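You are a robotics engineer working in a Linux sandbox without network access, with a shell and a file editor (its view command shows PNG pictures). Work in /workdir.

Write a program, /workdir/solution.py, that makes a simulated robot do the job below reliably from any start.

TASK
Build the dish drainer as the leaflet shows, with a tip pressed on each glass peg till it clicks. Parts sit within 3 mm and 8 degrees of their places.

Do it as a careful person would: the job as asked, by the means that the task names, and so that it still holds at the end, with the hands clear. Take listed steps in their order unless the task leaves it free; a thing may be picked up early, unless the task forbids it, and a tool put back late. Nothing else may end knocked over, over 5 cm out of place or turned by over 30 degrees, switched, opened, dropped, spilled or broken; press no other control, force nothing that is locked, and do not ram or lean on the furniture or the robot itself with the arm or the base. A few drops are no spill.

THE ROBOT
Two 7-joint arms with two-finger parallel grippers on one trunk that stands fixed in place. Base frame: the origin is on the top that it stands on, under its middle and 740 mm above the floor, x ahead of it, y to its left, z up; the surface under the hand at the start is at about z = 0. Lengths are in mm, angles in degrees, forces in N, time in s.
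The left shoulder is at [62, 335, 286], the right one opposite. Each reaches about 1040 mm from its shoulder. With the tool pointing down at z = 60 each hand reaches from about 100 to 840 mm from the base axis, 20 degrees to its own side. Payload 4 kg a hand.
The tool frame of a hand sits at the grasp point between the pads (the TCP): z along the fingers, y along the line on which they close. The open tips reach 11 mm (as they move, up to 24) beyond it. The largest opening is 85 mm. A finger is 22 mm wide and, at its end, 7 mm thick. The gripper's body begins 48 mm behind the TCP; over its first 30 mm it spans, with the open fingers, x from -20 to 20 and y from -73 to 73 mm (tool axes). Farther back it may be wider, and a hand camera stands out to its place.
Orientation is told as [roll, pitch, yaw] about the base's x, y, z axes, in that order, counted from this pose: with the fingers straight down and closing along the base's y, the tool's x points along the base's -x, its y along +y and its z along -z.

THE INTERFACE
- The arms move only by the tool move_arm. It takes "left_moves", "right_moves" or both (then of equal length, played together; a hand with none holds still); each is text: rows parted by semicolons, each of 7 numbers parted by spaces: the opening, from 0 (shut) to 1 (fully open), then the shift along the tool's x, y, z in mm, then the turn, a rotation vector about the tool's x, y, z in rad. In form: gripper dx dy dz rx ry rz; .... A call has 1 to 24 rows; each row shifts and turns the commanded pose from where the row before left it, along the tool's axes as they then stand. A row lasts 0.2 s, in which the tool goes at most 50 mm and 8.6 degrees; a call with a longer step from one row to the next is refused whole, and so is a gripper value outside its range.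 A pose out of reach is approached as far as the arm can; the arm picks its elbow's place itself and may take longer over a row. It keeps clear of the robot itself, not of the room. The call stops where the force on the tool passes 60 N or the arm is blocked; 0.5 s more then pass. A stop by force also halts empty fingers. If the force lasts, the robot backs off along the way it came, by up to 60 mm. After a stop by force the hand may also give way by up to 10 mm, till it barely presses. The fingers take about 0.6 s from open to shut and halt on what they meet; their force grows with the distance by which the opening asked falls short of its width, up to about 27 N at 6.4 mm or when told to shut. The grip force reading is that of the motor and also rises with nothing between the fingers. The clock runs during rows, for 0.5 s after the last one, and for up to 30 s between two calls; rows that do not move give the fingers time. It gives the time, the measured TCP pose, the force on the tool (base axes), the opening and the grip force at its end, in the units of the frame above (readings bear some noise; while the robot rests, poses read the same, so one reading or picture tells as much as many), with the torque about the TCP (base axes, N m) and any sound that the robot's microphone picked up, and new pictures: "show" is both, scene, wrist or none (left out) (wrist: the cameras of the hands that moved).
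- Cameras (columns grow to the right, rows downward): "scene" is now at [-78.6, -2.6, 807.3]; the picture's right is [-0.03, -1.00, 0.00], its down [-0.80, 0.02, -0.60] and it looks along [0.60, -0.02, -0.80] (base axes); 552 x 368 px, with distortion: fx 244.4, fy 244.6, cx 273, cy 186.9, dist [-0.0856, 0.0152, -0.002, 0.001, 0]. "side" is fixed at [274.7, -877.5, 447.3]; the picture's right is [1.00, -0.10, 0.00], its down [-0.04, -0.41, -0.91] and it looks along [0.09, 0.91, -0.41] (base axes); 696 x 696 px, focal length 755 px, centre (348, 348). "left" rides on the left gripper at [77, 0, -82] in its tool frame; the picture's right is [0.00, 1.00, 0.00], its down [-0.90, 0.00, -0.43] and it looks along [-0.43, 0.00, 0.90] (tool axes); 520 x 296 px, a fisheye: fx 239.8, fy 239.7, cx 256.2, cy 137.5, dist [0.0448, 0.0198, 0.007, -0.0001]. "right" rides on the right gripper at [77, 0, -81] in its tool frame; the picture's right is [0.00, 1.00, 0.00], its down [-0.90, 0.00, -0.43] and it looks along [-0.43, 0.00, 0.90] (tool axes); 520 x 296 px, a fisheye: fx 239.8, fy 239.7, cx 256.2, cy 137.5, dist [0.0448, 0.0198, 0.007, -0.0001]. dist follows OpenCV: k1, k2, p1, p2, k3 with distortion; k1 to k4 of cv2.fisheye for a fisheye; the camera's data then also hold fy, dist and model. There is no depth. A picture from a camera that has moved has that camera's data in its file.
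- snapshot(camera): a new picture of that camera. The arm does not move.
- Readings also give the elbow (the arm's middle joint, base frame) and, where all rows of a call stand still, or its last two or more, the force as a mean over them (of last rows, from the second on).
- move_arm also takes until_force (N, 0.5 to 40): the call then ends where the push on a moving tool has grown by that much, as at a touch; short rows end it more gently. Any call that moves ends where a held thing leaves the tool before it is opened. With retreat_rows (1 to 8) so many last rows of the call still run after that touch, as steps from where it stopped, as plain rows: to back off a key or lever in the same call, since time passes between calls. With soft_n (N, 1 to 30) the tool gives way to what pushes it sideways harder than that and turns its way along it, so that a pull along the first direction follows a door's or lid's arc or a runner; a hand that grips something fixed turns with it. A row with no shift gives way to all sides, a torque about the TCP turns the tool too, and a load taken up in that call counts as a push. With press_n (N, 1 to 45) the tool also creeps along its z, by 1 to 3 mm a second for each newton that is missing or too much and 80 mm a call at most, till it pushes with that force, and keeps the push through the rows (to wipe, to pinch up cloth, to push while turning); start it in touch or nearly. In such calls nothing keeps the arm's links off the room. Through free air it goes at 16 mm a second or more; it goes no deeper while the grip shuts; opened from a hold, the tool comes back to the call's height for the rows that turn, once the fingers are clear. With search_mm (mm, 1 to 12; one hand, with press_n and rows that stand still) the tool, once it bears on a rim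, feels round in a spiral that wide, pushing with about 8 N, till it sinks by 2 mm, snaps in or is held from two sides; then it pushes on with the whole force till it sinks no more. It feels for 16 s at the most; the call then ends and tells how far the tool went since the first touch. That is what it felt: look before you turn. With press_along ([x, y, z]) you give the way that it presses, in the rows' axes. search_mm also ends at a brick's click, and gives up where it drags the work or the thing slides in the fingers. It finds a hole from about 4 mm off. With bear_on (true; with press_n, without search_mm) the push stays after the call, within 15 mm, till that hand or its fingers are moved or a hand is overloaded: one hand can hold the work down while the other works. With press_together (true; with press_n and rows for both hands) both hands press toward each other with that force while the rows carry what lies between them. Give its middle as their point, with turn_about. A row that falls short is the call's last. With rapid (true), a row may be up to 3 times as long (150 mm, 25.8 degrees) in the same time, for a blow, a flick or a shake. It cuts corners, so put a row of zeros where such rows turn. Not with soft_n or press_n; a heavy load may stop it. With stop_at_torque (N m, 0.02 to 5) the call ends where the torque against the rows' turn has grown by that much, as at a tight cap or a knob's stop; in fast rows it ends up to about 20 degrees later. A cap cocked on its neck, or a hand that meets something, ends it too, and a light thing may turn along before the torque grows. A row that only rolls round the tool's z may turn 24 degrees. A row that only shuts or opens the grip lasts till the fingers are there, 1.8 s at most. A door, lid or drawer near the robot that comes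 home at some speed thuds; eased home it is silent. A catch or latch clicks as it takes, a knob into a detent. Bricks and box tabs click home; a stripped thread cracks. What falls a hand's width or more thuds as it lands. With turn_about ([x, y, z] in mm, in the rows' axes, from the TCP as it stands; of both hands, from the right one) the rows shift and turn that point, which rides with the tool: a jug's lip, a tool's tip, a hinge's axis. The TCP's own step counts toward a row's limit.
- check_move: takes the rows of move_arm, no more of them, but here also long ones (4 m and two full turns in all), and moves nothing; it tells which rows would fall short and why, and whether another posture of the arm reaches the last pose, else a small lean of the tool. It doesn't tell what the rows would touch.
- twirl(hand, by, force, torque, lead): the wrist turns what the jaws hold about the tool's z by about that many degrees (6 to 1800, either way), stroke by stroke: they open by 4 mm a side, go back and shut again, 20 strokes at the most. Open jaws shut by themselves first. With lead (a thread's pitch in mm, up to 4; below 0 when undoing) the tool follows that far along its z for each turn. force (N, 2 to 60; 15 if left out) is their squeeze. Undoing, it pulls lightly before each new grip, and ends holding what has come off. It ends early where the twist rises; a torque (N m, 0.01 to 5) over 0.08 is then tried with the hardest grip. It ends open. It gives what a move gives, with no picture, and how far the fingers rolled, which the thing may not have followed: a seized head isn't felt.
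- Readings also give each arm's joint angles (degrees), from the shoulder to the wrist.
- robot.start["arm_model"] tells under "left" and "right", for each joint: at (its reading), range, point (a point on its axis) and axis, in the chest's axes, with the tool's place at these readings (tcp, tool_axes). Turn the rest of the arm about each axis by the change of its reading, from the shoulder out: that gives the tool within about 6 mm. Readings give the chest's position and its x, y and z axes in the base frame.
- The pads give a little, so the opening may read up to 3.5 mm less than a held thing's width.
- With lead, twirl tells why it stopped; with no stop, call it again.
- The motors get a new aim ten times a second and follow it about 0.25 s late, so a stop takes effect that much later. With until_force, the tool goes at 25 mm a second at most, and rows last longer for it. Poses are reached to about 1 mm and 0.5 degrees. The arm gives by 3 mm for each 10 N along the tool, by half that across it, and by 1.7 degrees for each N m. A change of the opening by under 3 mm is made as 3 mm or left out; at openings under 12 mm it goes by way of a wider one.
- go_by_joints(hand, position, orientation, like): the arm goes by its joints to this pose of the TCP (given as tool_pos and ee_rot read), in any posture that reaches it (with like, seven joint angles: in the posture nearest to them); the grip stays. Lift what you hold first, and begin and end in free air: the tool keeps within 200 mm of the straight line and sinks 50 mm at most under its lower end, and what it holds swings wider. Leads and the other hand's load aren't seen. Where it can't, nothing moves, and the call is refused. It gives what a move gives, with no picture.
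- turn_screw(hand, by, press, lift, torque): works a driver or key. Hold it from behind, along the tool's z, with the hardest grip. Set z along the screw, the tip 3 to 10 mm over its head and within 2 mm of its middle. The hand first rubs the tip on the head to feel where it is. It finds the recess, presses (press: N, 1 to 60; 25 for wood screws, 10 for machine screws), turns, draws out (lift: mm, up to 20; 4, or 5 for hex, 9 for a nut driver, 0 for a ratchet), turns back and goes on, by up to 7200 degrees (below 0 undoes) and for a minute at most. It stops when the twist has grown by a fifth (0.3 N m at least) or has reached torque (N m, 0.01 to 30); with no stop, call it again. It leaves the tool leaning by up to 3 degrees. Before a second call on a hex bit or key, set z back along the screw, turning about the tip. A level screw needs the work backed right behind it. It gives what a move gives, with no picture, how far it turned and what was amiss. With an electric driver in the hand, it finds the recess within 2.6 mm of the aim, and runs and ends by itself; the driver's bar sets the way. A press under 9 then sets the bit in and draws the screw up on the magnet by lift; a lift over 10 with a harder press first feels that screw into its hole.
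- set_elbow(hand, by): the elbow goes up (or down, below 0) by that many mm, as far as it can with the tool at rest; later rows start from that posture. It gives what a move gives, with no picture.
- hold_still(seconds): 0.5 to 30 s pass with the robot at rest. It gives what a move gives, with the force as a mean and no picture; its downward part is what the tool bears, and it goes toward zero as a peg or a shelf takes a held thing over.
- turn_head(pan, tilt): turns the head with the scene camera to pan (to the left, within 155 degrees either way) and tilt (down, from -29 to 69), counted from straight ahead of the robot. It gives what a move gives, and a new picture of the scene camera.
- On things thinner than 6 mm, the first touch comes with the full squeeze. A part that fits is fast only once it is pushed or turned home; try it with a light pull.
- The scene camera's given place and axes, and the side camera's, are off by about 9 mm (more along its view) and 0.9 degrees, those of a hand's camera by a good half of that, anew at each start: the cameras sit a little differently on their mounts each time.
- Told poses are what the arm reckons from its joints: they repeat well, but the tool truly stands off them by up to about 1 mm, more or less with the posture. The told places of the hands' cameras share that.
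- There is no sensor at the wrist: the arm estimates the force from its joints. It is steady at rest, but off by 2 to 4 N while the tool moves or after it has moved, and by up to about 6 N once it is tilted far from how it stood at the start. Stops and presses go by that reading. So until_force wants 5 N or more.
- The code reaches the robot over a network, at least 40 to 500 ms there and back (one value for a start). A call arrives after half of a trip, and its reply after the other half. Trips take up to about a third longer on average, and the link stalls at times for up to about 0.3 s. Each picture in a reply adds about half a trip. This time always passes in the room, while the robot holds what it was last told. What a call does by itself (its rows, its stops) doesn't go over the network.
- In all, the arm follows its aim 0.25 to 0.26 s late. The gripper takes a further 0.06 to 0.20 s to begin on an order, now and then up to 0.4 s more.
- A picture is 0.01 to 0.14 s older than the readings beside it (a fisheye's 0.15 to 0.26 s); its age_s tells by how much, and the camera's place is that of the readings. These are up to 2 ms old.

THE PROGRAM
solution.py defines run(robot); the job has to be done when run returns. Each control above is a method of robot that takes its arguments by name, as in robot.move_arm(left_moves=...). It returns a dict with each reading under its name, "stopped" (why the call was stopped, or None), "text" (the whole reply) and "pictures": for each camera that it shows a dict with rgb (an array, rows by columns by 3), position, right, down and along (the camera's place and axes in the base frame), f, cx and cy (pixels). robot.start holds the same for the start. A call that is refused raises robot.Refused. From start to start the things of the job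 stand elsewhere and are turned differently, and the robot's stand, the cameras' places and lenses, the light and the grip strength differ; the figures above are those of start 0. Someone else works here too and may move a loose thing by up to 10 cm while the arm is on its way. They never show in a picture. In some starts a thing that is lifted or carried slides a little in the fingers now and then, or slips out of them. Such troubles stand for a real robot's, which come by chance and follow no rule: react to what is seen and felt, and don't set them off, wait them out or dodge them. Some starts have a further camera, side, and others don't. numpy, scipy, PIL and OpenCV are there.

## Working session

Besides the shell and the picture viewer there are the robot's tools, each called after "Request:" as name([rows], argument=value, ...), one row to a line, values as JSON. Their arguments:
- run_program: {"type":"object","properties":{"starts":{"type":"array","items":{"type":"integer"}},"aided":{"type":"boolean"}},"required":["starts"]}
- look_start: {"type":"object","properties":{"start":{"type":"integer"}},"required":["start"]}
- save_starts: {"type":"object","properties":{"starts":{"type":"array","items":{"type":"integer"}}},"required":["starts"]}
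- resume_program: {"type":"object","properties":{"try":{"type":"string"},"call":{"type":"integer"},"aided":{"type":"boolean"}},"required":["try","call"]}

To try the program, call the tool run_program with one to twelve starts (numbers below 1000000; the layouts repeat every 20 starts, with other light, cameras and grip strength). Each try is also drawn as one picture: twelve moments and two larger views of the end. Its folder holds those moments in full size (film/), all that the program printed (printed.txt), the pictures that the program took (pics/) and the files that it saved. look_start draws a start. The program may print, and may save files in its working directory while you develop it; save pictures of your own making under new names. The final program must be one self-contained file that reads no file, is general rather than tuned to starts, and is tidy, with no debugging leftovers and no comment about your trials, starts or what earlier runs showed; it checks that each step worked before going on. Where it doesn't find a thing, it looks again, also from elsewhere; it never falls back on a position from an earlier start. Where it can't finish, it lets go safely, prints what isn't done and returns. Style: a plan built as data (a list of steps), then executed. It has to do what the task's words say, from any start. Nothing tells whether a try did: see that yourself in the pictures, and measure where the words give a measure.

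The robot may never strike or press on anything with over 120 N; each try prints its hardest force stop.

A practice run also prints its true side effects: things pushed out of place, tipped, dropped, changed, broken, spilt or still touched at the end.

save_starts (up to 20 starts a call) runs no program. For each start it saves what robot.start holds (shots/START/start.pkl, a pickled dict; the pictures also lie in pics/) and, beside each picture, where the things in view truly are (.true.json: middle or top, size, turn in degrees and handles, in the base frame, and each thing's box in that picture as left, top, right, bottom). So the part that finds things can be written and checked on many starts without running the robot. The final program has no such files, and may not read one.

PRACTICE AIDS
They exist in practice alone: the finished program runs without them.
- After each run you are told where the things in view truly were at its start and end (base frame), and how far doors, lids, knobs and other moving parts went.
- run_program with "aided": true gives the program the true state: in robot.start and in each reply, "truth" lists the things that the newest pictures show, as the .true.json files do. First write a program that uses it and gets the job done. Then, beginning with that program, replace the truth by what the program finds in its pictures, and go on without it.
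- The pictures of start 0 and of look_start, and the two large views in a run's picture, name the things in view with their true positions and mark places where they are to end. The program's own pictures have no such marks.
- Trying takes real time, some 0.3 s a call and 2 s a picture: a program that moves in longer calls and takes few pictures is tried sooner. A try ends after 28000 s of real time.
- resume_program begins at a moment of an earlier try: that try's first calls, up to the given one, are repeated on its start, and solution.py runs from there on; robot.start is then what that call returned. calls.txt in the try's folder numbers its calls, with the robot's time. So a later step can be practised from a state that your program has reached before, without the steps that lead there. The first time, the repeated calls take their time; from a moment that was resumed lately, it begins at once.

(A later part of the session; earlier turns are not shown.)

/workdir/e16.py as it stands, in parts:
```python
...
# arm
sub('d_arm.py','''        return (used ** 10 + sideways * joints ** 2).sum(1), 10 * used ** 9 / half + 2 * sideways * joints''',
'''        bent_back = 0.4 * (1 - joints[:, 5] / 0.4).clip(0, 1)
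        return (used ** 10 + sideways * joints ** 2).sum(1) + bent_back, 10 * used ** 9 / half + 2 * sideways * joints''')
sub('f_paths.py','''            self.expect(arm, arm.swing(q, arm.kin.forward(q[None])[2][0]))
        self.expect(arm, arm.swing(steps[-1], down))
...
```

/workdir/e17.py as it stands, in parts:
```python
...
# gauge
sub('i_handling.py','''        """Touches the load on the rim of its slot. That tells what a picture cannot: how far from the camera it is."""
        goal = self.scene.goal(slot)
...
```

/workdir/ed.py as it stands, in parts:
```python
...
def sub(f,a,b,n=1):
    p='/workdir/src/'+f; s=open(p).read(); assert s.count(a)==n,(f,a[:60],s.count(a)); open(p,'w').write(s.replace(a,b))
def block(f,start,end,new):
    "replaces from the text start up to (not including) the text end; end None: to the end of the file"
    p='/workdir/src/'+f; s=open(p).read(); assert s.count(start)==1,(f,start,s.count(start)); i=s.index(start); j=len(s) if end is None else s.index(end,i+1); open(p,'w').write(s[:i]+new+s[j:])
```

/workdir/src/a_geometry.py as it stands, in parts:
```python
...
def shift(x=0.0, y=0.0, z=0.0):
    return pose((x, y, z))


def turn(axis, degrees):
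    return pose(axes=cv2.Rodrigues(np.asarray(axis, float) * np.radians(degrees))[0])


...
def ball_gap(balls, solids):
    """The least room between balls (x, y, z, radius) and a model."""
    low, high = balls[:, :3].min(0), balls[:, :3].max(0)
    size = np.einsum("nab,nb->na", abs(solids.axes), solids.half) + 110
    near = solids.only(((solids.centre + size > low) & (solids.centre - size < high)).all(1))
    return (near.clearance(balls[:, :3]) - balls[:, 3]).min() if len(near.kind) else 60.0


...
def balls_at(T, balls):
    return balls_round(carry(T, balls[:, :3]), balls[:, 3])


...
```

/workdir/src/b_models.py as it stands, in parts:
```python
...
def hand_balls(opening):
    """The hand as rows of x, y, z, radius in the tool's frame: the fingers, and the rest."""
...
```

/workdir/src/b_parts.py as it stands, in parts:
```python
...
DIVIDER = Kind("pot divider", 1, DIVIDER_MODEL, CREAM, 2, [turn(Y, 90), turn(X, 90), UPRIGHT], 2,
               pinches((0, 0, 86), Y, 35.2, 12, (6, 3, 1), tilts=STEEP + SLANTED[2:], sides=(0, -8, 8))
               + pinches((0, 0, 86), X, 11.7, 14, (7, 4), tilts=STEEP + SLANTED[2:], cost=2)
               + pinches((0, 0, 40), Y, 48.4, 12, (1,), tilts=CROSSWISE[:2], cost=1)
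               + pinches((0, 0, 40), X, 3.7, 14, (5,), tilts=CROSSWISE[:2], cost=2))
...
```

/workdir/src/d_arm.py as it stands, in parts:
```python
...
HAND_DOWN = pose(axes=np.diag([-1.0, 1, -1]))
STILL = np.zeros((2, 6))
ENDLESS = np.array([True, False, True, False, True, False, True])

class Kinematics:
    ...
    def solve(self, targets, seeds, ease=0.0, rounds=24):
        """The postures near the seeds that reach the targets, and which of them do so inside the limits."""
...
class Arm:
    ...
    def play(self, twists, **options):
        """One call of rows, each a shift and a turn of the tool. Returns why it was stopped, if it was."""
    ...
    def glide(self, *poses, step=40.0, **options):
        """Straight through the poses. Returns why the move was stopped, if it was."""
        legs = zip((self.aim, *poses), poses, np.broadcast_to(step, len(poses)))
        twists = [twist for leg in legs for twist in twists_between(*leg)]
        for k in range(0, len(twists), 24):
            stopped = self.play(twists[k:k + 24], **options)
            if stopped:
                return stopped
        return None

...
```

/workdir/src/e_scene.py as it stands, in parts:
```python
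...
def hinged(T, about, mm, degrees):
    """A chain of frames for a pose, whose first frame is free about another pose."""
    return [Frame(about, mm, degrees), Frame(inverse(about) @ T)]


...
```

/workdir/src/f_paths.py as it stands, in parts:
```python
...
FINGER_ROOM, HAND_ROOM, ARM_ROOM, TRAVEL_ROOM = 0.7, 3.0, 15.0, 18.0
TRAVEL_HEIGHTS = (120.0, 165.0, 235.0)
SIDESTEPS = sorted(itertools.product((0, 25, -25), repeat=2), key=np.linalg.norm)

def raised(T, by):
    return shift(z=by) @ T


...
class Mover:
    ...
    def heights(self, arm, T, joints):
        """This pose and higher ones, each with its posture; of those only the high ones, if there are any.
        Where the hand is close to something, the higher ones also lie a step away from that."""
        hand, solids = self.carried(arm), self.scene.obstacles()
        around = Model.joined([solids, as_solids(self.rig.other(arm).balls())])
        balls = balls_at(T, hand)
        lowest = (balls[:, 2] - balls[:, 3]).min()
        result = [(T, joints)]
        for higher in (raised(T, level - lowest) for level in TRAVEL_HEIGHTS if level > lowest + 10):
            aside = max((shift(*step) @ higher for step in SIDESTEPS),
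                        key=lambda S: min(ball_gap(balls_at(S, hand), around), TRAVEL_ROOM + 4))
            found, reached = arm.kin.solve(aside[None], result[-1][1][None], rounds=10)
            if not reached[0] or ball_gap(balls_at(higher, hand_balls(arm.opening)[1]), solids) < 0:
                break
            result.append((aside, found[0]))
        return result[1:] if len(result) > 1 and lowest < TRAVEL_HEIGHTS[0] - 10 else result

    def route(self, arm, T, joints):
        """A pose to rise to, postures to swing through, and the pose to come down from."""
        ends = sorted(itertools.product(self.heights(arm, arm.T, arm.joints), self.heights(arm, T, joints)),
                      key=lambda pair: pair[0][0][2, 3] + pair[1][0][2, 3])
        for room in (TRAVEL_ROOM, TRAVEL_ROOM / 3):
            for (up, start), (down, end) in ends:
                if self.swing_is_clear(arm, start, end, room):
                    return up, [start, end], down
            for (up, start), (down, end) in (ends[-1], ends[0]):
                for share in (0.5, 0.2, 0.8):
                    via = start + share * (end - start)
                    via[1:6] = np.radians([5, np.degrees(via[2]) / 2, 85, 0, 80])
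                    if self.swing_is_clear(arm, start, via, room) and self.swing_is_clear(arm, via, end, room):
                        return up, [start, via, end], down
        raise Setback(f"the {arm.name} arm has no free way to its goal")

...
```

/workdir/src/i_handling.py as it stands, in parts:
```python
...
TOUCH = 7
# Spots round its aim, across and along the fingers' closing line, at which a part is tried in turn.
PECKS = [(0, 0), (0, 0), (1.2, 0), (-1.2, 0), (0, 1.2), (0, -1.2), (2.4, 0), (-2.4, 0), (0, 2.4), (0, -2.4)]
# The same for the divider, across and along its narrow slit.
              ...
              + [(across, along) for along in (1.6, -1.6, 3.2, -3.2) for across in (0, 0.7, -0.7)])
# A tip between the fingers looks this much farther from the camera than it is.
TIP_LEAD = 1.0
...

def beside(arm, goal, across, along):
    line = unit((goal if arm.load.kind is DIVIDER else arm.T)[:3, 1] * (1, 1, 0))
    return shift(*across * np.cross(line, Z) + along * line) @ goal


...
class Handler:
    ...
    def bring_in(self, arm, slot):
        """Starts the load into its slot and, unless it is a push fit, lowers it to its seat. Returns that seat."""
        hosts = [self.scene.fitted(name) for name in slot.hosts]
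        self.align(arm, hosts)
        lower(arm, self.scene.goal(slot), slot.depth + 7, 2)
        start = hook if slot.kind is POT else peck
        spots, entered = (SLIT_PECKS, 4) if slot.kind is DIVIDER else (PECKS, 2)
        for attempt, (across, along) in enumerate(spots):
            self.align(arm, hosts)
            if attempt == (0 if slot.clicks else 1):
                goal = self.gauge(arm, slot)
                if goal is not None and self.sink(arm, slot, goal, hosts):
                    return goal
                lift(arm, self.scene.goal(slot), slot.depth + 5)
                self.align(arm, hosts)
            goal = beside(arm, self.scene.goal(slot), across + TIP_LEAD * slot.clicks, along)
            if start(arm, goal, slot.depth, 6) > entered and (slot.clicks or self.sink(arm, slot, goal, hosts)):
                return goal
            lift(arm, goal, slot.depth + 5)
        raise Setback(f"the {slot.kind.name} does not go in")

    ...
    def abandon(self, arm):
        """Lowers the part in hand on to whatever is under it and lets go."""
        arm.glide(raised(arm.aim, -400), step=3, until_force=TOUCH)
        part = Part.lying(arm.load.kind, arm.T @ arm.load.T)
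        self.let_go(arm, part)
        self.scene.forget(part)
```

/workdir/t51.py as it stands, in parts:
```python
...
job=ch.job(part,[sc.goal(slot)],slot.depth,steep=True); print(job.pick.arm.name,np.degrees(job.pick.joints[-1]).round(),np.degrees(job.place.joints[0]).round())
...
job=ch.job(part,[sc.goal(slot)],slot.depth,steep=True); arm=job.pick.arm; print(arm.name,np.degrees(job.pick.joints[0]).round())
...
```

```bash
cd /workdir && cat src/e_scene.py | head -330
```

```text
# ---------------------------------------------------------------- what is where

SKY = np.array([0, 0, 1e5])
CLOSE, IN_RANGE, IN_SIGHT = 230.0, 400.0, 560.0
PRESENT, CLEAR_LEAD = 0.5, 0.25
Hint = namedtuple("Hint", "spot colour weight")


def hinged(T, about, mm, degrees):
    """A chain of frames for a pose, whose first frame is free about another pose."""
    return [Frame(about, mm, degrees), Frame(inverse(about) @ T)]


def ground_under(points, solids):
    """The height of the topmost solid at each point's place."""
    rays = unit(points * (1, 1, 0) - SKY)
    return (SKY[2] + solids.cast(SKY, rays)[0] * rays[:, 2]).clip(0, 130)


def settled(kind, rest, T, solids):
    """The pose in which a part comes to lie on the solids near this one, on that side, leaning if it must."""
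    middle, heading = carry(T, kind.middle), T[:3, :3] @ rest[0, :3]
    T = pose(middle, axes_along(Z, heading)) @ rest
    points = carry(T, kind.hull) - middle
    core = carry(T, kind.hull.clip(kind.hull.min(0) + 2.5, kind.hull.max(0) - 2.5))
    need = ground_under(core, solids) - (points + middle)[:, 2]
    lean = (-0.3, 0.3) if kind.size > 50 else (0, 0)
    lift, a, b = linprog([1, 0, 0], -np.column_stack([np.ones(len(points)), points[:, :2]]), -need,
                         bounds=[(None, None), lean, lean]).x
    return shift(*middle + lift * Z) @ from_twist([0, 0, 0, b, -a, 0]) @ shift(*-middle) @ T


def tally(hits):
    """What speaks for a pose: its confirmed edges, less something for those that were looked for."""
    return hits.sum() - len(hits) / 3


def level_grid(xs, ys, z, step):
    return np.stack(np.meshgrid(np.arange(*xs, step), np.arange(*ys, step), [z], indexing="ij"), -1)[:, :, 0] * 1.0


def match_kit(view, hiding, step=6):
    """The kit's rough pose from its look from above, and how well that matches."""
    def signs(rgb):
        rgb = rgb + 8.0
        return np.float32(np.stack([2 * np.log(rgb[..., 2] / rgb[..., 0]).clip(-0.7, 0.3),
                                    np.log(rgb.mean(-1)).clip(4.3, 6)], -1))

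    spots = level_grid((-210, 150), (-460, 460), TRAY_FLOOR, step)
    pattern = signs(expected_colours(Model.joined([KIT, TABLE]), SKY, unit(spots - SKY).reshape(-1, 3)))
    pattern = ((pattern - pattern.mean(0)) / pattern.std(0)).reshape(*spots.shape[:2], 2)
    area, eye = level_grid((-300, 1000), (-1000, 1000), TRAY_FLOOR, step), view.T[:3, 3]
    pixels = view.pixels(area)
    shown = view.inside(pixels) & (hiding.cast(eye, unit(area - eye).reshape(-1, 3))[1] < 0).reshape(area.shape[:2])
    seen = signs(view.colours(pixels))
    seen = np.float32((seen - seen[shown].mean(0)) / seen[shown].std(0) * shown[..., None])
    found = []
    for yaw in range(-45, 46, 3):
        cells = np.float32((carry(turn(Z, yaw), area) - area[0, 0]) / step)
        turned = cv2.remap(seen, cells[..., 1], cells[..., 0], cv2.INTER_LINEAR)
        scores = cv2.matchTemplate(turned, pattern, cv2.TM_CCORR)
        place = area[np.unravel_index(scores.argmax(), scores.shape)] - spots[0, 0]
        found.append((scores.max(), turn(Z, yaw) @ shift(*place)))
    return max(found, key=lambda pair: pair[0])[1]


class Part:
    """One part. Its chain ends in its pose, and the first frame tells how freely that may be set right.
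    Its lead tells by how much this pose has beaten others in the views so far."""

    def __init__(self, kind, chain, seen_from=0.0, standing=False, slot=None):
        self.kind, self.chain, self.seen_from, self.standing, self.slot = kind, chain, seen_from, standing, slot
        self.lead, self.inspected, self.fast, self.home = float(standing), False, False, False

    @classmethod
    def lying(cls, kind, T, view=None, play=1):
        middle, lean = carry(T, kind.middle), 0.5 * play
        return cls(kind, hinged(T, shift(*middle), (8, 8, 0.3 * play), (lean, lean, 15)),
                   np.linalg.norm(middle - view.T[:3, 3]) if view else np.inf)

    @classmethod
    def in_stand(cls, kind, T):
        degrees = {PEG: (1, 1, 0.1), HOOP: (2.5, 0.3, 0.5), DIVIDER: (0.4, 2, 1.5)}[kind]
        return cls(kind, hinged(T, T, (1.5, 1.5, 0.3), degrees), standing=True)

    @classmethod
    def in_slot(cls, slot, T, play=0.2):
        degrees = {PEG: 1, TIP: 1.5, HOOP: (2.5, 0.3, 0.3), DIVIDER: (0.5, 1.5, 1)}.get(slot.kind, 0.3)
        aside = 2 if slot.clicks else 0.5
        chain = hinged(T, T, (aside, aside, play), np.multiply(degrees, max(play / 2, 1)))
        return cls(slot.kind, chain, standing=True, slot=slot)

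    @classmethod
    def held(cls, kind, T, grasp, play=1):
        """A part between the fingers; its chain starts at the tool."""
        pinch = shift(z=finger_end(grasp.width) - 10)
        swing = 1.5 * (min(play, 1) if kind is TIP else play)
        return cls(kind, hinged(T, pinch, (1.2 * play, 0.3, 0.7 * play), (grasp.play, swing, 0.5)))

    @property
    def T(self):
        return chained(self.chain)

    @property
    def middle(self):
        return carry(self.T, self.kind.middle)

    @property
    def body(self):
        return Body(self.kind.model, self.chain)

    def lies_at(self, T, mm, degrees):
        return (np.linalg.norm(self.middle - carry(T, self.kind.middle)) < mm
                and gap_between(self.kind.nearest(self.T, T), T)[1] < degrees)


class Scene:
    """The kit, the parts, and whatever else was seen on the table."""

    def __init__(self, rig):
        self.rig, self.kit, self.parts = rig, None, []
        self.clutter, self.hints, self.misses, self.lost_near = np.zeros((0, 4)), [], [], None

    def forget(self, part):
        self.parts.remove(part)
        self.lost_near = part.middle

    def loose(self, kind=None):
        return [part for part in self.parts if part.slot is None and kind in (None, part.kind)]

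    def missing(self):
        """The kinds of which not all parts are accounted for."""
        known = [part.kind for part in self.parts + [arm.load for arm in self.rig.arms if arm.load]]
        return [kind for kind in KINDS if known.count(kind) < kind.count]

    def stocked(self, kinds=KINDS):
        """The parts that come in stands, as they are when none has been taken."""
        return [Part.in_stand(kind, self.kit.T @ shift(*xy, MAT_TOP)) for kind in kinds for xy in STANDS.get(kind, ())]

    def vacant(self, parts):
        """Those of these parts in whose place none stands yet."""
        return [part for part in parts
                if not any(other.kind is part.kind and other.lies_at(part.T, 15, 30) for other in self.parts)]

    def niches(self, kind):
        """A part of this kind for each vacant stand or slot that it may have dropped into."""
        return self.vacant(self.stocked([kind]) + [Part.in_slot(slot, self.goal(slot), 3) for slot in PLAN
                                                   if slot.kind is kind and all(map(self.fitted, slot.hosts))])

    def supports(self, without=()):
        """What a part can lie on."""
        return Model.joined([KIT.at(self.kit.T), TABLE.at(self.kit.T)] + [
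            part.kind.model.at(part.T) for part in self.parts if part.slot and part not in without])

    def obstacles(self, without=(), apart_from=None):
        return Model.joined(
            [KIT.at(self.kit.T), TABLE.at(self.kit.T), ROOM.at(self.kit.T), TRUNK]
            + ([as_solids(self.clutter)] if len(self.clutter) else [])
            + [arm.kin.column() for arm in self.rig.arms if arm is not apart_from]
            + [part.kind.model.at(part.T) for part in self.parts if part not in without])

    def sight(self, view, bodies):
        """These bodies in a view, with all else that it shows."""
        others = [Body(model, [self.kit]) for model in (TRAY, BOARD, TABLE, ROOM)] + [Body(TRUNK, [])]
        others += [part.body for part in self.parts] + view.robot
        return Sight(view, bodies, [other for other in others if not any(
            other.model is body.model and other.chain[-1:] == body.chain[-1:] for body in bodies)])

    def refine(self, part, views, reaches=(5, 3, 2)):
        return fit([self.sight(view, [part.body]) for view in views], part.chain[:1], reaches, 2.0)

    def locate(self, view, hosts=()):
        """Sets right where a view was taken from, by the tray and its rails, and how these parts stand in it."""
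        rails = [part for part in self.parts if part.home and part.kind is RAIL and part not in hosts]
        bodies = [Body(UNFENCED_TRAY, [self.kit])] + [part.body for part in (*hosts, *rails)]
        fit([self.sight(view, bodies)], view.chain[:1] + [host.chain[0] for host in hosts], (6, 3, 2), 2.0)

    def shown(self, view, part, points):
        """Which of these points of a part nothing else hides from a view."""
        eye = view.T[:3, 3]
        distance = placed(self.sight(view, [part.body]).others).cast(eye, unit(points - eye))[0]
        return view.inside(view.pixels(points), 1) & (distance > np.linalg.norm(points - eye, axis=1) - 4)

    def visible(self, view, part):
        return self.shown(view, part, carry(part.T, part.kind.hull)).mean()

    def check_pot(self, view):
        """Gives up the pot's place if a view, however far or partial, shows other colours there."""
        for part in self.loose(POT):
            points = part.middle + 0.65 * (carry(part.T, POT.skin[:, :3]) - part.middle)
            red, green, _ = view.colours(view.pixels(points)).T
            if np.mean(self.shown(view, part, points) & (green + 3 < 1.05 * red)) > 0.22:
                self.forget(part)

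    def misfit(self, part, views):
        """How far, in mm and degrees, the views show a part to be from its seat; None if they do not show it."""
        goal = self.goal(part.slot)
        for start in (part.T, goal @ shift(z=part.slot.depth / 2), goal @ shift(z=part.slot.depth)):
            trial = Part.in_slot(part.slot, start, 4)
            trial.chain[-1] = part.chain[-1]
            if agreement(self.refine(trial, views), 1.2) > PRESENT:
                part.chain[0] = trial.chain[0]
                off = twist_of(inverse(goal) @ part.kind.nearest(part.T, goal))
                return carry(from_twist(off), part.kind.foot)[:, 2].max(), np.degrees(np.hypot(*off[3:5]))
        return None

    def confirm(self, part, view, least=PRESENT):
        """Fits a part to the view if that shows it where it is thought to be. A hoop has much play in its holes."""
        frame, before = part.chain[0], part.chain[0].T
        for reaches in [(5, 3, 2)] + [(14, 9, 5, 3, 2)] * (part.kind is HOOP):
            share = agreement(self.refine(part, [view], reaches), 1.2)
            if share > least and not (part.standing and gap_between(frame.expected, frame.T)[1] > 12):
                return True
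            frame.T = before
        return False

    def fitted(self, name):
        return next((part for part in self.parts if part.slot and part.slot.name == name), None)

    def goal(self, slot):
        """Where a slot's part belongs, going by the tray and by the parts that take it."""
        T = self.kit.T @ slot.place
        if not slot.hosts:
            return T
        hosts, points = [self.fitted(name) for name in slot.hosts], carry(T, slot.kind.hull)
        due = [self.kit.T @ host.slot.place for host in hosts]
        moved = np.array([carry(host.kind.nearest(host.T, D) @ inverse(D), points) for host, D in zip(hosts, due)])
        nearest = np.argmin([host.kind.model.at(D).clearance(points) for host, D in zip(hosts, due)], 0)
        moved = moved[nearest, np.arange(len(points))]
        spin = Rotation.align_vectors(moved - moved.mean(0), points - points.mean(0))[0].as_matrix()
        return pose(moved.mean(0), spin) @ shift(*-points.mean(0)) @ T

    def update(self, view, study=None):
        """Checks the parts that lie about against a view, and finds missing ones. Doubtful ones are studied afresh."""
        self.check_pot(view)
        for part in self.loose():
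            distance, before = np.linalg.norm(part.middle - view.T[:3, 3]), part.chain[0].T
            if part is not study and (part.standing or distance > IN_RANGE or self.visible(view, part) < 0.75):
                continue
            if not self.confirm(part, view):
                self.forget(part)
            elif not part.standing and (part is study or part.lead < CLEAR_LEAD and distance < CLOSE):
                self.restudy(part, view)
            elif distance > part.seen_from > 0:
                part.chain[0].T = before
        for kind in self.missing():
            for part in self.niches(kind):
                if (kind in self.missing() and np.linalg.norm(part.middle - view.T[:3, 3]) < IN_RANGE
                        and self.visible(view, part) > 0.45 and self.confirm(part, view, 0.65)):
                    self.parts.append(part)
        if self.missing():
            self.discover(view)

    def restudy(self, part, view):
        """Weighs a part's pose against the other ways in which it might lie there."""
        self.parts.remove(part)
        ground = Ground(view, placed(self.sight(view, []).others))
        evidence = ground.evidence(part.kind.colour)
        around = cv2.dilate(np.uint8(ground.silhouette(part.kind, part.T)), np.ones((21, 21)))
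        patch = ground.largest_patch(evidence * around)[0]
        part.seen_from = np.linalg.norm(part.middle - view.T[:3, 3])
        best = None if patch is None else self.explain(Matcher(ground, evidence, patch), [part.kind], part)
        self.parts.append(best or part)

    def discover(self, view):
        """Adds the parts that explain the view's stray patches of colour; notes patches that want a better look."""
        ground = Ground(view, placed(self.sight(view, []).others))
        self.note_clutter(ground)
        for colour in (TEAL, BAMBOO, CREAM):
            evidence = ground.evidence(colour)
            for _ in range(8 if colour == TEAL else 4):
                kinds = [kind for kind in self.missing() if kind.colour == colour]
                patch, area, spot = ground.largest_patch(evidence) if kinds else (None, 0, None)
                if area < (70 if colour == TEAL else 450):
                    break
                kinds = [kind for kind in kinds if area < 1.5 * kind.size ** 2]
                in_range = np.linalg.norm(spot - view.T[:3, 3]) < IN_RANGE
                part = in_range and self.explain(Matcher(ground, evidence, patch), kinds)
                if part:
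                    self.parts.append(part)
                    patch = cv2.dilate(np.uint8(ground.silhouette(part.kind, part.T)), np.ones((5, 5))) > 0
                elif kinds:
                    self.hints.append(Hint(spot, colour, min(area / 200 if colour == TEAL else area / 2000, 1)))
                evidence[patch] = 0

    def candidates(self, matcher, kinds):
        """Parts fitted to a patch in the ways that its outline suggests: lying on the supports and,
        if that does not fit well, propped on something unknown."""
        view, supports = matcher.view, self.supports()
        guesses = sorted(((score, kind, rest, T) for kind in kinds for rest in kind.rests
                          for score, T in matcher.guesses(kind, rest, supports)), key=lambda guess: -guess[0])
        lying, hoops = {}, []
        for score, kind, rest, T in guesses[:8]:
            if score < max(0.65 * guesses[0][0], 0.25 * matcher.evidence[matcher.patch].sum()):
                break
            if self.shown(view, Part(kind, [Frame(T)]), carry(T, kind.tinted)).mean() > 0.7:
                hoops += [T] * (kind is HOOP)
                lying.update([self.lay(kind, rest, T, view, supports)])
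            elif not lying:
                break
        if not lying or any(hits.sum() > 0.8 * max(len(hits), 12) for hits in lying.values()):
            return list(lying)
        starts = [(part.kind, part.T) for part in lying if part.kind is not HOOP]
        starts += [(HOOP, start) for T in hoops[:1] for start in self.swung(T, view, supports)]
        least = max(tally(hits) + 0.15 * len(hits) + 10 for hits in lying.values())
        propped = [self.prop(kind, T, view, supports) for kind, T in starts]
        return list(lying) + [part for part, hits in propped if tally(hits) > least]

    def explain(self, matcher, kinds, former=None):
        """The part that best accounts for a patch, or None. One that was there before has a head start."""
        tried = []
        for part in [former] * bool(former) + self.candidates(matcher, kinds):
            hits = self.refine(part, [matcher.view], (2,))[0].confirmed()
            likeness = matcher.likeness(part)
            if part is former or hits.sum() > PRESENT * max(len(hits), 12) and likeness > 0:
                tried.append((part, likeness, hits))
        if not tried:
            return None
        many = min(max(len(hits) for *_, hits in tried) + 1, 120)
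        first = tried[0][0]
        weight = min(1, (CLOSE / first.seen_from) ** 2) * self.visible(matcher.view, first) ** 3
        ratings = {part: weight * (likeness + 0.4 * (2 * hits.sum() - len(hits)) / many)
                   + (min(former.lead, CLEAR_LEAD) if former and part.lies_at(former.T, 5, 25) else 0)
                   for part, likeness, hits in tried}
        best = max(ratings, key=ratings.get)
        rivals = [rating for part, rating in ratings.items()
                  if not (part.kind is best.kind and part.lies_at(best.T, 5, 25))]
        best.inspected = bool(former) and former.inspected
        best.lead = ratings[best] - max(rivals + [0.5 * weight])
        return best
```

```bash
cd /workdir && cat src/b_parts.py src/b_plan.py && cat t53.py && cat exp/div.py
```

```text
# ---------------------------------------------------------------- how each part can lie and be held

# T: the tool in the part's frame; play: degrees by which the part may stand askew about the tool's x.
Grasp = namedtuple("Grasp", "T width opening cost play")
STEEP = (0, 15, -15, 30, -30, 45, -45)
SLANTED = (45, -45, 55, -55)
CROSSWISE = (90, -90, 70, -70, 110, -110)
OVERTURNED = (135, -135)


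def pinches(point, closing, width, spare, pasts, tilts=STEEP, sides=(0,), approach=-Z, cost=0.0, play=0.4):
    """Grasps with this point between the pads, the fingers' ends so far past it and their middle beside it."""
    grasps = []
    for tilt, past, side in itertools.product(tilts, pasts, sides):
        z = carry(turn(closing, tilt), approach)
        T = pose(point, np.column_stack([np.cross(closing, z), closing, z])) @ shift(side, 0, past - finger_end(width))
        price = cost + 0.02 * min(abs(tilt), 60) + 0.02 * abs(side) + 0.5 * (1 - (past + 1) / (max(pasts) + 1))
        grasps.append(Grasp(T, width, min(width + spare, FULL_OPENING), price, play))
    return grasps


def thinned(points, cell):
    return points[np.unique(np.round(points / cell), axis=0, return_index=True)[1]]


def edge_points(model):
    return thinned(np.vstack([model.outline(1e4 * eye, 5e-4)[0] for eye in (*np.eye(3), *-np.eye(3))]), 1.5)


class Kind:
    """A sort of part. Its rests are the ways it can lie, the handiest first; it may be set down in the first few."""

    def __init__(self, name, count, model, colour, turns, rests, handy, grasps):
        self.name, self.count, self.model, self.colour = name, count, model, colour
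        self.symmetries = [turn(Z, 360 * k / turns) for k in range(turns)]
        self.round = turns > 2
        self.hull, self.tinted = edge_points(model), edge_points(model.only((model.colour == colour).all(1)))
        self.middle = (self.hull.min(0) + self.hull.max(0)) / 2
        self.foot = self.hull[self.hull[:, 2] < 1]
        self.size = np.linalg.norm(np.ptp(self.hull, axis=0))
        self.skin = balls_round(thinned(self.hull, 14), 3)
        self.rests = [rest @ shift(*-self.middle) for rest in rests]
        self.handy = self.rests[:handy]
        self.grasps = [grasp for grasp in sorted(grasps, key=lambda grasp: grasp.cost)
                       if ball_gap(balls_at(grasp.T, hand_balls(grasp.width)[1]), model) > 0]

    def nearest(self, T, like):
        """Of the poses that look the same as this one, the nearest to another."""
        if self.round:
            return pose(T[:3, 3], axes_along(T[:3, 2], like[:3, 0]))
        return min((T @ symmetry for symmetry in self.symmetries), key=lambda S: gap_between(S, like)[1])


UPRIGHT, UPSIDE_DOWN = np.eye(4), turn(Y, 180)

PEG = Kind("glass peg", 5, PEG_MODEL, BAMBOO, 12, [UPRIGHT, turn(Y, 90)], 2,
           pinches((0, 0, 70), Y, 11.7, 16, (28, 20, 12), tilts=(0, 15, -15, 30, -30))
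           + pinches((0, 0, 65), Y, 11.7, 16, (3,), tilts=SLANTED, sides=(-8, 8))
           + pinches((0, 0, 50), Y, 11.7, 16, (3,), tilts=CROSSWISE[:2]))
TIP = Kind("peg tip", 5, TIP_MODEL, TEAL, 12, [UPRIGHT, turn(Y, 90), UPSIDE_DOWN], 3,
           pinches((0, 0, 8), Y, 16.8, 14, (5.5, 3, 1), tilts=(0, 15, -15, 30, -30))
           + pinches((0, 0, 12.5), Y, 16.8, 14, (2, 0.5), tilts=SLANTED, sides=(-2.9, 2.9))
           + pinches((0, 0, 5), Y, 16.8, 14, (2,), tilts=OVERTURNED, sides=(-4.5, 4.5))
           + pinches((0, 0, 8), Y, 16.8, 14, (4,), tilts=CROSSWISE + (180, 160, -160))
           + pinches((0, 0, 9), Y, 16.8, 7, (3,), tilts=STEEP[:5] + (90, -90, 180), sides=(0, -5, 5), cost=0.8)
           + pinches((0, 0, 12.5), Y, 16.8, 7, (1.5,), tilts=SLANTED[:2], sides=(-2.9, 2.9), cost=0.8)
           + [grasp for closing in (Z, -Z)
              for grasp in pinches((0, 0, 10.1), closing, 20.3, 8, (5,), (0,), (0, -5, 5), approach=X, cost=2.2)])
RAIL = Kind("bamboo rail", 2, RAIL_MODEL, BAMBOO, 2, [UPRIGHT, turn(X, 90), turn(Y, 90), UPSIDE_DOWN], 2,
            [grasp for y in (-15, 15, 45, -45, 75, -75)
             for grasp in pinches((0, y, 12), X, 24.2, 10, (7, 3, 0), cost=0.01 * abs(y + 15))]
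            + [grasp for closing, approach, width in ((X, Z, 24.2), (Z, X, 22), (-Z, X, 22)) for y in (-55, 55)
               for grasp in pinches((0, y, 11), closing, width, 14, (2,), SLANTED, approach=approach, cost=1)])
# A hoop that lies flat is taken by a leg, best with the camera on the side of its feet (tilts below zero).
HOOP = Kind("plate hoop", 6, HOOP_MODEL, TEAL, 2, [turn(X, 90), UPRIGHT], 1,
            pinches((0, 0, HOOP_BAR), Y, 12, 8, (8, 5), tilts=(0, -15, -30), play=2.5)
            + pinches((0, 0, HOOP_BAR), Y, 12, 8, (8,), tilts=(15, 30), cost=1, play=2.5)
            + [grasp for x, z, tilt in itertools.product((-50, 50), (68, 45), SLANTED) for grasp in
               pinches((x, 0, z), X, 4.6, 14, (1,), (tilt,), (-9, 9, -4, 4),
                       cost=2 - z / 68 + 1.5 * (tilt > 0), play=2)]
            + [grasp for x, z in itertools.product((-50, 50), (45, 68, 22)) for grasp in
               pinches((x, 0, z), X, 4.6, 14, (1,), CROSSWISE, cost=1.5, play=2)]
            + [grasp for lean in (20, -20, 45, -45, 70, -70, 90, -90, 110, -110) for grasp in
               pinches((0, 0, HOOP_BAR), carry(turn(X, lean), Y), 12, 10, (4,), (0, 20, -20),
                       approach=carry(turn(X, lean), -Z), cost=1, play=2.5)])
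POT = Kind("cutlery pot", 1, POT_MODEL, TEAL, 2, [UPRIGHT, turn(X, 90), turn(Y, 90), UPSIDE_DOWN], 3,
           pinches((0, 0, 64), Y, 56, 16, (12, 5), tilts=STEEP + OVERTURNED)
           + [grasp for s in (-1, 1) for grasp in pinches((s * 43.75, 0, 70), X, 2.5, 16, (8, 4), cost=1.2)])
DIVIDER = Kind("pot divider", 1, DIVIDER_MODEL, CREAM, 2, [turn(Y, 90), turn(X, 90), UPRIGHT], 2,
               pinches((0, 0, 86), Y, 35.2, 12, (6, 3, 1), tilts=STEEP + SLANTED[2:], sides=(0, -8, 8))
               + pinches((0, 0, 86), X, 11.7, 14, (7, 4), tilts=STEEP + SLANTED[2:], cost=2)
               + pinches((0, 0, 40), Y, 48.4, 12, (1,), tilts=CROSSWISE[:2], cost=1)
               + pinches((0, 0, 40), X, 3.7, 14, (5,), tilts=CROSSWISE[:2], cost=2))
KINDS = [PEG, TIP, RAIL, HOOP, POT, DIVIDER]
# ---------------------------------------------------------------- the plan, in the leaflet's order

# place: the part's pose in the kit's frame; depth: how far it goes in; hosts: the steps whose parts take it.
Slot = namedtuple("Slot", "name kind place depth hosts clicks", defaults=((), False))

SEATED, STAND_DEPTH = 2.5, 19
STANDS = {PEG: PEG_STANDS, HOOP: HOOP_STANDS, DIVIDER: [DIVIDER_STAND]}
PLAN = (
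    [Slot(f"peg {k + 1}", PEG, shift(x, y, TRAY_FLOOR), 21) for k, (x, y) in enumerate(SOCKETS)]
    + [Slot(f"tip {k + 1}", TIP, shift(x, y, TRAY_FLOOR + 88.4), 9.2, (f"peg {k + 1}",), clicks=True)
       for k, (x, y) in enumerate(SOCKETS)]
    + [Slot(f"rail {k + 1}", RAIL, shift(x, RAIL_Y, TRAY_FLOOR), 14) for k, x in enumerate(RAIL_XS)]
    + [Slot(f"hoop {k + 1}", HOOP, shift(np.mean(RAIL_XS), RAIL_Y + y, TRAY_FLOOR), 22, ("rail 1", "rail 2"))
       for k, y in enumerate(HOOP_HOLES)]
    + [Slot("pot", POT, shift(*POT_XY, TRAY_FLOOR), 13.4),
       Slot("divider", DIVIDER, shift(*POT_XY, TRAY_FLOOR + 4), 73.7, ("pot",))])
from dev import *
import re
for run in sys.argv[1:]:
    R=Run(run); L=open(R.run+'/log.txt').read().split('\n'); steps=[(int(re.search(r' c(\d+) ',l).group(1)),l.split('===== ')[1]) for l in L if '=====' in l]; last=None; out=[]
    for i in range(8,R.n):
        d=R.raw(i); st=[s for c,s in steps if c<d['call']]; st=st[-1] if st else ''
        if not d['load']: continue
        E=d['error'][d['cam']]; K=d['kit']; D=inverse(K)@inverse(E)@K; s=six(D)
        if st!=last: out.append([st,d['cam'][0],s[[0,1,5]].round(1),None])
        out[-1][3]=s[[0,1,5]].round(1); last=st
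    print(run,' '.join(f"{a}{b}{e}" for a,b,c,e in out))

# ---- divider test
_V=dict(pecks=[])
_peck=peck
def peck(arm,goal,depth,into):
    r=_peck(arm,goal,depth,into); _V['pecks'].append(round(float(r),1)); return r
def _run(robot):
    b=Builder(robot); b.lookout.search=lambda *a,_s=b.lookout.search,**k:_s(*a,**dict(k,limit=8 if b.scene.lost_near is not None else 0 if b.scene.loose(POT) else 3)); b.lookout.prepare()
    SL={s.name:s for s in PLAN}; b.scene.lost_near=None; b.carry_out(SL['pot']); slot=SL['divider']
    for k in range(3):
        _V.update(pecks=[])
        b.carry_out(slot); part=b.scene.fitted('divider'); say('RESULT pot  ',_V['pecks'],bool(part))
        if not part or b.rig.reading['time']>700 or k==2: break
        part.slot=None; part.home=False; part.chain=Part.in_stand(DIVIDER,part.T).chain; _V.update(pecks=[])
        stand=b.scene.stocked([DIVIDER])[0]
        try:
            job=b.chooser.job(part,[stand.T],STAND_DEPTH); b.handler.take(job); a=job.pick.arm; a.glide(raised(a.aim,50),step=8); b.handler.put_back(job.place,stand); say('RESULT stand',_V['pecks'])
        except Setback as e: say('RESULT stand FAILED',e,_V['pecks'])
    b.finish()
```

```bash
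cd /workdir && cat > e1.py <<'EOF'
from ed import *
sub('f_paths.py','''TRAVEL_HEIGHTS = (120.0, 165.0, 235.0)
''','''TRAVEL_HEIGHTS, MAKESHIFT_HEIGHTS = (120.0, 165.0, 235.0), (60.0, 85.0)
''')
block('f_paths.py','''        result = [(T, joints)]
''','''    def route(''','''        result = [(T, joints)]
        for levels in (TRAVEL_HEIGHTS, MAKESHIFT_HEIGHTS):
            for higher in (raised(T, level - lowest) for level in levels if level > lowest + 10):
                asides = np.array([shift(*step) @ higher for step in SIDESTEPS])
                found, reached = arm.kin.solve(asides, np.tile(result[-1][1], (len(asides), 1)), rounds=10)
                if not reached[0] or ball_gap(balls_at(higher, hand_balls(arm.opening)[1]), solids) < 0:
                    break
                k = max(np.nonzero(reached)[0],
                        key=lambda k: min(ball_gap(balls_at(asides[k], hand), around), TRAVEL_ROOM + 4))
                result.append((asides[k], found[k]))
            if len(result) > 1:
                return result[1:] if lowest < TRAVEL_HEIGHTS[0] - 10 else result
        return result

''')
sub('i_handling.py','''        arm.glide(raised(arm.aim, -400), step=3, until_force=TOUCH)
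''','''        self.scene.misses.append(arm.job.pick.path[1][0])
        arm.glide(raised(arm.aim, -400), step=3, until_force=TOUCH)
''')
block('i_handling.py','''PECKS = [(0, 0), (0, 0)''','''# A tip between''','''PECKS = [(0, 0), (0, 0), (-1.2, 0), (1.2, 0), (0, 1.2), (0, -1.2), (-2.4, 0), (2.4, 0), (0, 2.4), (0, -2.4),
         (-1.8, 1.8), (-1.8, -1.8), (1.8, 1.8), (1.8, -1.8)]
# The same for the divider: across and along its narrow slit, and degrees by which it is turned.
SLIT_PECKS = ([(0, 0, 0)] + [(across, 0, yaw) for yaw in (0, 1.2, -1.2) for across in (0, 0.6, -0.6, 1.2, -1.2)]
              + [(across, 0, 0) for across in (1.8, -1.8, 2.4, -2.4)]
              + [(across, along, 0) for along in (3, -3) for across in (0, 0.7, -0.7)])
''')
sub('i_handling.py','''def beside(arm, goal, across, along):''','''def beside(arm, goal, across, along, yaw=0):''')
sub('i_handling.py','''along * line) @ goal
''','''along * line) @ goal @ turn(Z, yaw)
''')
sub('i_handling.py','''for attempt, (across, along) in enumerate(spots):''','''for attempt, (across, *rest) in enumerate(spots):''')
sub('i_handling.py','''across + TIP_LEAD * slot.clicks, along)''','''across + TIP_LEAD * slot.clicks, *rest)''')
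sub('e_scene.py','''        return cls(kind, hinged(T, pinch, (1.2 * play, 0.3, 0.7 * play), (grasp.play, swing, 0.5)))
''','''        roll = 0.25 if kind is DIVIDER else 0.5
        return cls(kind, hinged(T, pinch, (1.2 * play, 0.3, 0.7 * play), (grasp.play, swing, roll)))
''')
sub('d_arm.py','''        for k in range(0, len(twists), 24):
            stopped = self.play(twists[k:k + 24], **options)
''','''        for end in range(len(twists), 0, -MOST_ROWS)[::-1]:
            stopped = self.play(twists[max(end - MOST_ROWS, 0):end], **options)
''')
sub('d_arm.py','''STILL = np.zeros((2, 6))
''','''STILL, MOST_ROWS = np.zeros((2, 6)), 24
''')
EOF
PYTHONPATH=. python3 e1.py && ./mk.sh && export OMP_NUM_THREADS=1 OPENBLAS_NUM_THREADS=1 && python3 t51.py | head -8; grep -n "def turn" -A6 src/a_geometry.py; grep -h "^.*peck" runs/021_start225/log.txt | head -5; cat stat.py
```

```text
ok 0.89 [('glass peg', 25, 120, 8), ('peg tip', 78, 68, 10), ('bamboo rail', 135, 304, 88), ('plate hoop', 138, 360, 40), ('cutlery pot', 42, 1404, 70), ('pot divider', 103, 156, 23)]
left [ 76.  71.  -2.  30.  -9.  90. -46.] [ 38.  46.   4.  66. -17.  75. -60.]
now [158.0, -316.0, 69.0] tilt15 cam-30 [ 76.  70.  -1.  30. -10.  90. -45.] other [ 466. -400.  755.] True
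['[183.0, -291.0, 151.0] tilt15 cam-30']
['[469.0, -65.0, 162.0] tilt15 cam30', '[469.0, -65.0, 196.0] tilt15 cam30', '[469.0, -65.0, 266.0] tilt15 cam30']
(5, 94, 50, 82) [(37, 97, 109, 109)] [(12, 60, 255, 60), (46, 60, 256, 60), (115, 60, 256, 60)]
[(37, 109), (89, 164), (83, 185), (83, 205), (101, 222), (122, 236), (108, 248), (115, 256)]
[  60.13 -329.98    0.  ] [ 59.87 330.02   0.  ]
lowest 37.67827036874457
29:def turn(axis, degrees):
30-    return pose(axes=cv2.Rodrigues(np.asarray(axis, float) * np.radians(degrees))[0])
31-
32-
33-def inverse(T):
34-    return pose(-T[:3, :3].T @ T[:3, 3], T[:3, :3].T)
35-
import sys,re,glob
pat=sys.argv[1]
for d in sorted(sum([glob.glob(f'runs/{p}_start*') for p in pat.split(',')],[])):
    L=open(d+'/log.txt').read().split('\n'); step=None; cnt={}
    for l in L:
        m=re.search(r'===== (.*)',l)
        if m: step=m.group(1)
        if re.search(r"mv (\d+) \{'until_force': 7\} .*stopped",l): cnt[step]=cnt.get(step,0)+1
    out={}
    for k in ('peg','tip','rail','hoop','pot','divider'):
        out[k]=''.join(str(min(cnt.get(f'{k} {i}' if n>1 else k,0),9)) for n in [dict(peg=5,tip=5,rail=2,hoop=6,pot=1,divider=1)[k]] for i in range(1,n+1))
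    j=[l for l in L if ' job ' in l and 'divider' in l][:1]
    print(d[5:],*out.values(),j and j[0].split('L1.00')[-1])
```

```bash
cd /workdir && python3 stat.py 018,021; sed -n '/===== tip 1/,/===== tip 2/p' runs/021_start225/log.txt | cut -c1-170 | tail -60
```

```text
018_start102 00013 11111 00 240000 0 2  right g0 cost1.56 pick tilt0 cam90 place tilt1 cam90
018_start105 00002 12911 00 200000 0 5  right g0 cost1.25 pick tilt0 cam-90 place tilt0 cam-90
018_start106 00000 12112 00 020202 0 0  left g0 cost0.73 pick tilt0 cam-90 place tilt0 cam-90
018_start109 00000 11141 00 000000 0 0  left g0 cost0.60 pick tilt0 cam-90 place tilt1 cam-90
018_start111 00000 11211 30 002000 0 9  right g0 cost1.23 pick tilt0 cam90 place tilt0 cam90
018_start112 00003 15515 30 000220 0 0  right g0 cost0.64 pick tilt0 cam-90 place tilt0 cam-90
018_start113 00000 31111 00 000000 0 9  right g0 cost1.24 pick tilt0 cam-90 place tilt0 cam-90
018_start115 00000 11111 00 002000 0 0  left g0 cost0.63 pick tilt0 cam-90 place tilt1 cam-90
018_start116 00000 11211 00 000000 0 2  left g0 cost0.70 pick tilt0 cam-90 place tilt1 cam-90
018_start117 00000 12111 20 000200 0 4  right g0 cost0.67 pick tilt0 cam-90 place tilt1 cam-90
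018_start118 00003 11111 00 002000 0 0  left g0 cost0.52 pick tilt0 cam-90 place tilt1 cam-90
018_start119 01000 11141 00 002000 0 0  left g0 cost0.59 pick tilt0 cam-90 place tilt1 cam-90
021_start200 00000 11441 00 000220 1 0  right g0 cost1.01 pick tilt0 cam-0 place tilt1 cam-0
021_start201 00003 51112 00 000000 0 0  right g0 cost1.04 pick tilt0 cam-0 place tilt1 cam-0
021_start203 00003 11141 20 000000 1 0  left g0 cost0.42 pick tilt0 cam-0 place tilt0 cam-0
021_start204 00000 11610 00 000200 0 1  left g0 cost0.73 pick tilt0 cam0 place tilt1 cam0
021_start207 00000 11112 30 000000 2 9  left g0 cost0.72 pick tilt0 cam180 place tilt0 cam-180
021_start208 00000 71112 30 000000 0 1  right g0 cost1.01 pick tilt0 cam-0 place tilt0 cam-0
021_start210 00000 11414 00 000000 0 0  right g0 cost0.57 pick tilt0 cam-0 place tilt0 cam-0
021_start214 00000 21211 00 000004 0 2  left g0 cost0.42 pick tilt0 cam0 place tilt0 cam0
021_start222 00000 11111 30 020000 0 0  right g0 cost1.36 pick tilt0 cam-0 place tilt0 cam-0
021_start225 00002 91112 03 000020 0 0  right g0 cost1.03 pick tilt0 cam0 place tilt1 cam-0
021_start231 00000 11111 20 202040 0 0  right g0 cost1.00 pick tilt0 cam0 place tilt1 cam0
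021_start233 00000 11115 00 020000 0 0  right g0 cost1.02 pick tilt0 cam-0 place tilt1 cam-0
[293s c142 r610 p46] ===== tip 1
[303s c148 r629 p51]   view 32 (4.1s)
[307s c149 r638 p52] job 1.0s tip[197.9, -94.0, 9.0] tilt90 yaw-180 d191 L0.26 left g58 cost4.02 pick tilt60 cam0 place tilt30 cam60
[317s c153 r648 p52] PRINT tip 1: the left arm has no free way to its goal
[318s c154 r652 p53] job 0.0s tip[197.9, -94.0, 9.0] tilt90 yaw-180 d191 L0.26 None
[318s c154 r653 p53] job 1.0s tip[140.1, -23.4, 10.7] tilt0 yaw-0 d206 L0.46 left g0 cost0.86 pick tilt0 cam-120 place tilt0 cam-30
[329s c159 r667 p55]   view 33 (1.3s)
[337s c163 r679 p55]   taken w 14.3 load [ 0.6  0.  -0.2  0.  -0.1  0. ]
[338s c164 r682 p55]     mv 4 {} foot [-322.9 -115.1   12.4    0.1   -0.    -0. ] F [ 0.6 -1.5  0. ] w 14.3
[342s c166 r689 p55]     mv 2 {} foot [-1.1 -0.6 22.9 -0.3  0.1 -0. ] F [-0.9  0.  -0.1] w 15.6
[343s c167 r695 p55]   align 34 load [-0.5 -0.   0.1  0.  -0.4  0. ] tool [-0.6  0.2  0. ] ok 0.58
[345s c168 r700 p55]     mv 4 {'until_force': 7} foot [-0.1 -0.4 16.2  0.1 -0.1 -0. ] F [-0.6 -0.3 -0.6] w 16.3
[346s c169 r704 p56]   align 35 load [ 0.2 -0.   0.3 -0.  -0.5  0. ] tool [-0.1 -0.1 -0.1] ok 0.75
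[348s c170 r710 p56]     mv 5 {'until_force': 7} foot [-1.5 -3.1 12.1  0.3  0.2  0. ] F [-0.6  0.4 -0.6] w 16.3
[350s c171 r717 p56]     mv 12 {'until_force': 7} foot [-2.  -3.4  8.8  0.4  0.   0. ] F [-0.4  0.4  1.2] w 16.3 stopped in row 9 (left hand): F
[350s c171 r717 p56]   gauge [ 0.2 -0.  -0.4]
[352s c172 r722 p56]     mv 2 {} foot [-1.9 -3.5 13.3  0.4  0.   0. ] F [ 0.3 -0.2 -1.4] w 16.3
[353s c173 r727 p56]   align 36 load [ 0.1 -0.2  0.2  0.  -0.2  0. ] tool [ 0.   0.2 -0.1] ok 0.58
[354s c174 r732 p56]     mv 4 {'until_force': 7} foot [-1.4  1.6 11.4  0.5  0.2  0. ] F [ 0.3  0.1 -0.1] w 16.3
[357s c175 r741 p56]     mv 9 {'until_force': 7} foot [-0.6 -0.2  9.   0.3 -0.2 -0. ] F [ 1.  -0.2  0.1] w 16.3 stopped in row 9 (left hand): F
[358s c176 r744 p56]     mv 2 {} foot [-1.3  0.9 13.5  0.4  0.3  0. ] F [ 1.2 -1.1  1.2] w 16.3
[359s c177 r748 p57]   align 37 load [ 0.   0.1 -0.  -0.  -0.  -0. ] tool [ 0.   0.3 -0. ] ok 0.74
[360s c178 r752 p57]     mv 2 {'until_force': 7} foot [-1.4  1.5 11.6  0.4  0.3  0. ] F [ 0.   0.2 -0.5] w 16.3
[362s c179 r759 p57]     mv 9 {'until_force': 7} foot [-0.8  0.2  9.1  0.4  0.2  0. ] F [ 1.  -0.5  1.6] w 16.3 stopped in row 8 (left hand): F
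[364s c180 r761 p57]     mv 2 {} foot [-0.7  0.3 13.3  0.4  0.2  0. ] F [0.1 0.5 0.8] w 16.3
[364s c181 r766 p57]   align 38 load [-0.1  0.1 -0.1 -0.   0.1 -0. ] tool [-0.1 -0.1  0.1] ok 0.66
[366s c182 r770 p57]     mv 2 {'until_force': 7} foot [-2.7  1.3 12.   0.3  0.2  0. ] F [0.5 1.3 2. ] w 16.3
[368s c183 r777 p58]     mv 9 {'until_force': 7} foot [-0.9  0.8  9.1 -0.  -0.3  0. ] F [-0.4 -0.3  2.5] w 16.3 stopped in row 9 (left hand): F
[369s c184 r780 p58]     mv 2 {} foot [-2.3  1.3 13.6  0.1  0.2  0. ] F [ 0.  -1.2 -1.3] w 16.3
[370s c185 r785 p58]   align 39 load [ 0.   0.   0.   0.  -0.1 -0. ] tool [-0.2 -0.   0.2] ok 0.56
[372s c186 r789 p58]     mv 3 {'until_force': 7} foot [-0.6  0.8 12.5  0.3  0.3  0. ] F [-0.8  0.3 -0.4] w 16.3
[375s c187 r797 p58]     mv 10 {'until_force': 7} foot [ 0.2 -0.5  8.7  0.3  0.3  0. ] F [ 2.2 -0.7  1.2] w 16.3 stopped in row 10 (left hand): F
[376s c188 r800 p58]     mv 2 {} foot [ 0.1 -0.3 13.5  0.3  0.3  0. ] F [-1.6  0.3 -1.2] w 16.3
[377s c189 r804 p58]   align 40 load [-0.1  0.  -0.1 -0.   0.1 -0. ] tool [-0.2  0.2 -0.2] ok 0.59
[378s c190 r809 p58]     mv 3 {'until_force': 7} foot [-1.5  0.4 12.4  0.3  0.2  0. ] F [-0.5  1.7  0.6] w 16.3
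[381s c191 r816 p58]     mv 10 {'until_force': 7} foot [-0.3 -1.2  9.   0.2 -0.3 -0. ] F [0.1 1.1 2.1] w 16.3 stopped in row 10 (left hand): F
[382s c192 r819 p58]     mv 2 {} foot [-1.8 -0.2 13.8  0.3  0.2  0. ] F [0.8 0.6 0.7] w 16.3
[383s c193 r823 p59]   align 41 load [ 0.1 -0.   0.1 -0.  -0.2  0. ] tool [ 0.1 -0.1  0. ] ok 0.69
[384s c194 r828 p59]     mv 3 {'until_force': 7} foot [-0.8  1.6 12.1  0.5  0.4  0. ] F [-0.7  0.5  0.6] w 16.3
[387s c195 r835 p59]     mv 9 {'until_force': 7} foot [0.  0.4 9.1 0.2 0.  0. ] F [ 0.  -2.1  0.5] w 16.3 stopped in row 9 (left hand): F
[388s c196 r838 p59]     mv 2 {} foot [-0.1  1.7 13.5  0.3  0.5  0. ] F [ 0.9 -1.  -1.1] w 16.3
[389s c197 r843 p60]   align 42 load [-0.   0.1 -0.  -0.   0.  -0. ] tool [-0.3  0.1  0.2] ok 0.66
[391s c198 r848 p60]     mv 3 {'until_force': 7} foot [-3.5  2.  11.2  0.2  0.5  0. ] F [-1.   0.7 -0.3] w 16.3
[393s c199 r854 p60]     mv 9 {'until_force': 7} foot [-3.1  1.4  9.2  0.2  0.5  0. ] F [-1.5 -2.6  1.7] w 16.3 stopped in row 8 (left hand): F
[394s c200 r857 p60]     mv 2 {} foot [-3.4  2.4 13.9  0.2  0.5  0. ] F [0.3 0.2 0.6] w 16.3
[395s c201 r862 p60]   align 43 load [-0.1 -0.1  0.   0.  -0.1  0. ] tool [ 0.3  0.  -0.1] ok 0.69
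[397s c202 r867 p60]     mv 5 {'until_force': 7} foot [ 1.4 -0.1 12.3  0.   0.5  0. ] F [0.2 2.3 0. ] w 16.3
[400s c203 r877 p60]     mv 10 {'until_force': 7} foot [ 1.8 -0.7  5.4  0.   0.5  0. ] F [-1.6  0.8  1.1] w 16.3 stopped in row 10 (left hand): F
[401s c204 r880 p60]     mv 3 {} foot [ 1.6 -0.8  5.1 -0.   0.4 -0. ] F [-1.   0.4  3.8] w 16.3
[402s c205 r884 p60]     mv 3 {} foot [ 1.6 -1.   4.8 -0.1  0.3 -0. ] F [-0.6  0.4  5.2] w 16.3
[403s c206 r888 p60]     mv 3 {} foot [ 2.3 -1.2  3.8 -0.1  0.3 -0. ] F [-1.1  0.9  8.1] w 16.3
[404s c207 r893 p60]     mv 3 {} foot [ 1.9 -1.4  3.3 -0.2  0.2 -0. ] F [-0.4 -0.2 10.9] w 16.3
[406s c208 r898 p60]     mv 3 {} foot [ 2.4 -1.5  2.5 -0.2  0.1 -0. ] F [ 0.2  0.3 12.9] w 16.3
[407s c209 r902 p60]     mv 3 {} foot [ 1.3 -0.7 -1.1 -0.1  0.3 -0. ] F [-1.4  0.2 12.8] w 16.3 heard: snap
[408s c210 r907 p60]     mv 2 {} foot [ 1.1 -0.2 -1.  -0.   0.4 -0. ] F [0.2 0.5 7.1] w 16.3
[412s c213 r915 p61]   misfit tip 1 [44] [-0.   1.8] 1.0
[412s c213 r916 p61] ===== tip 2
```

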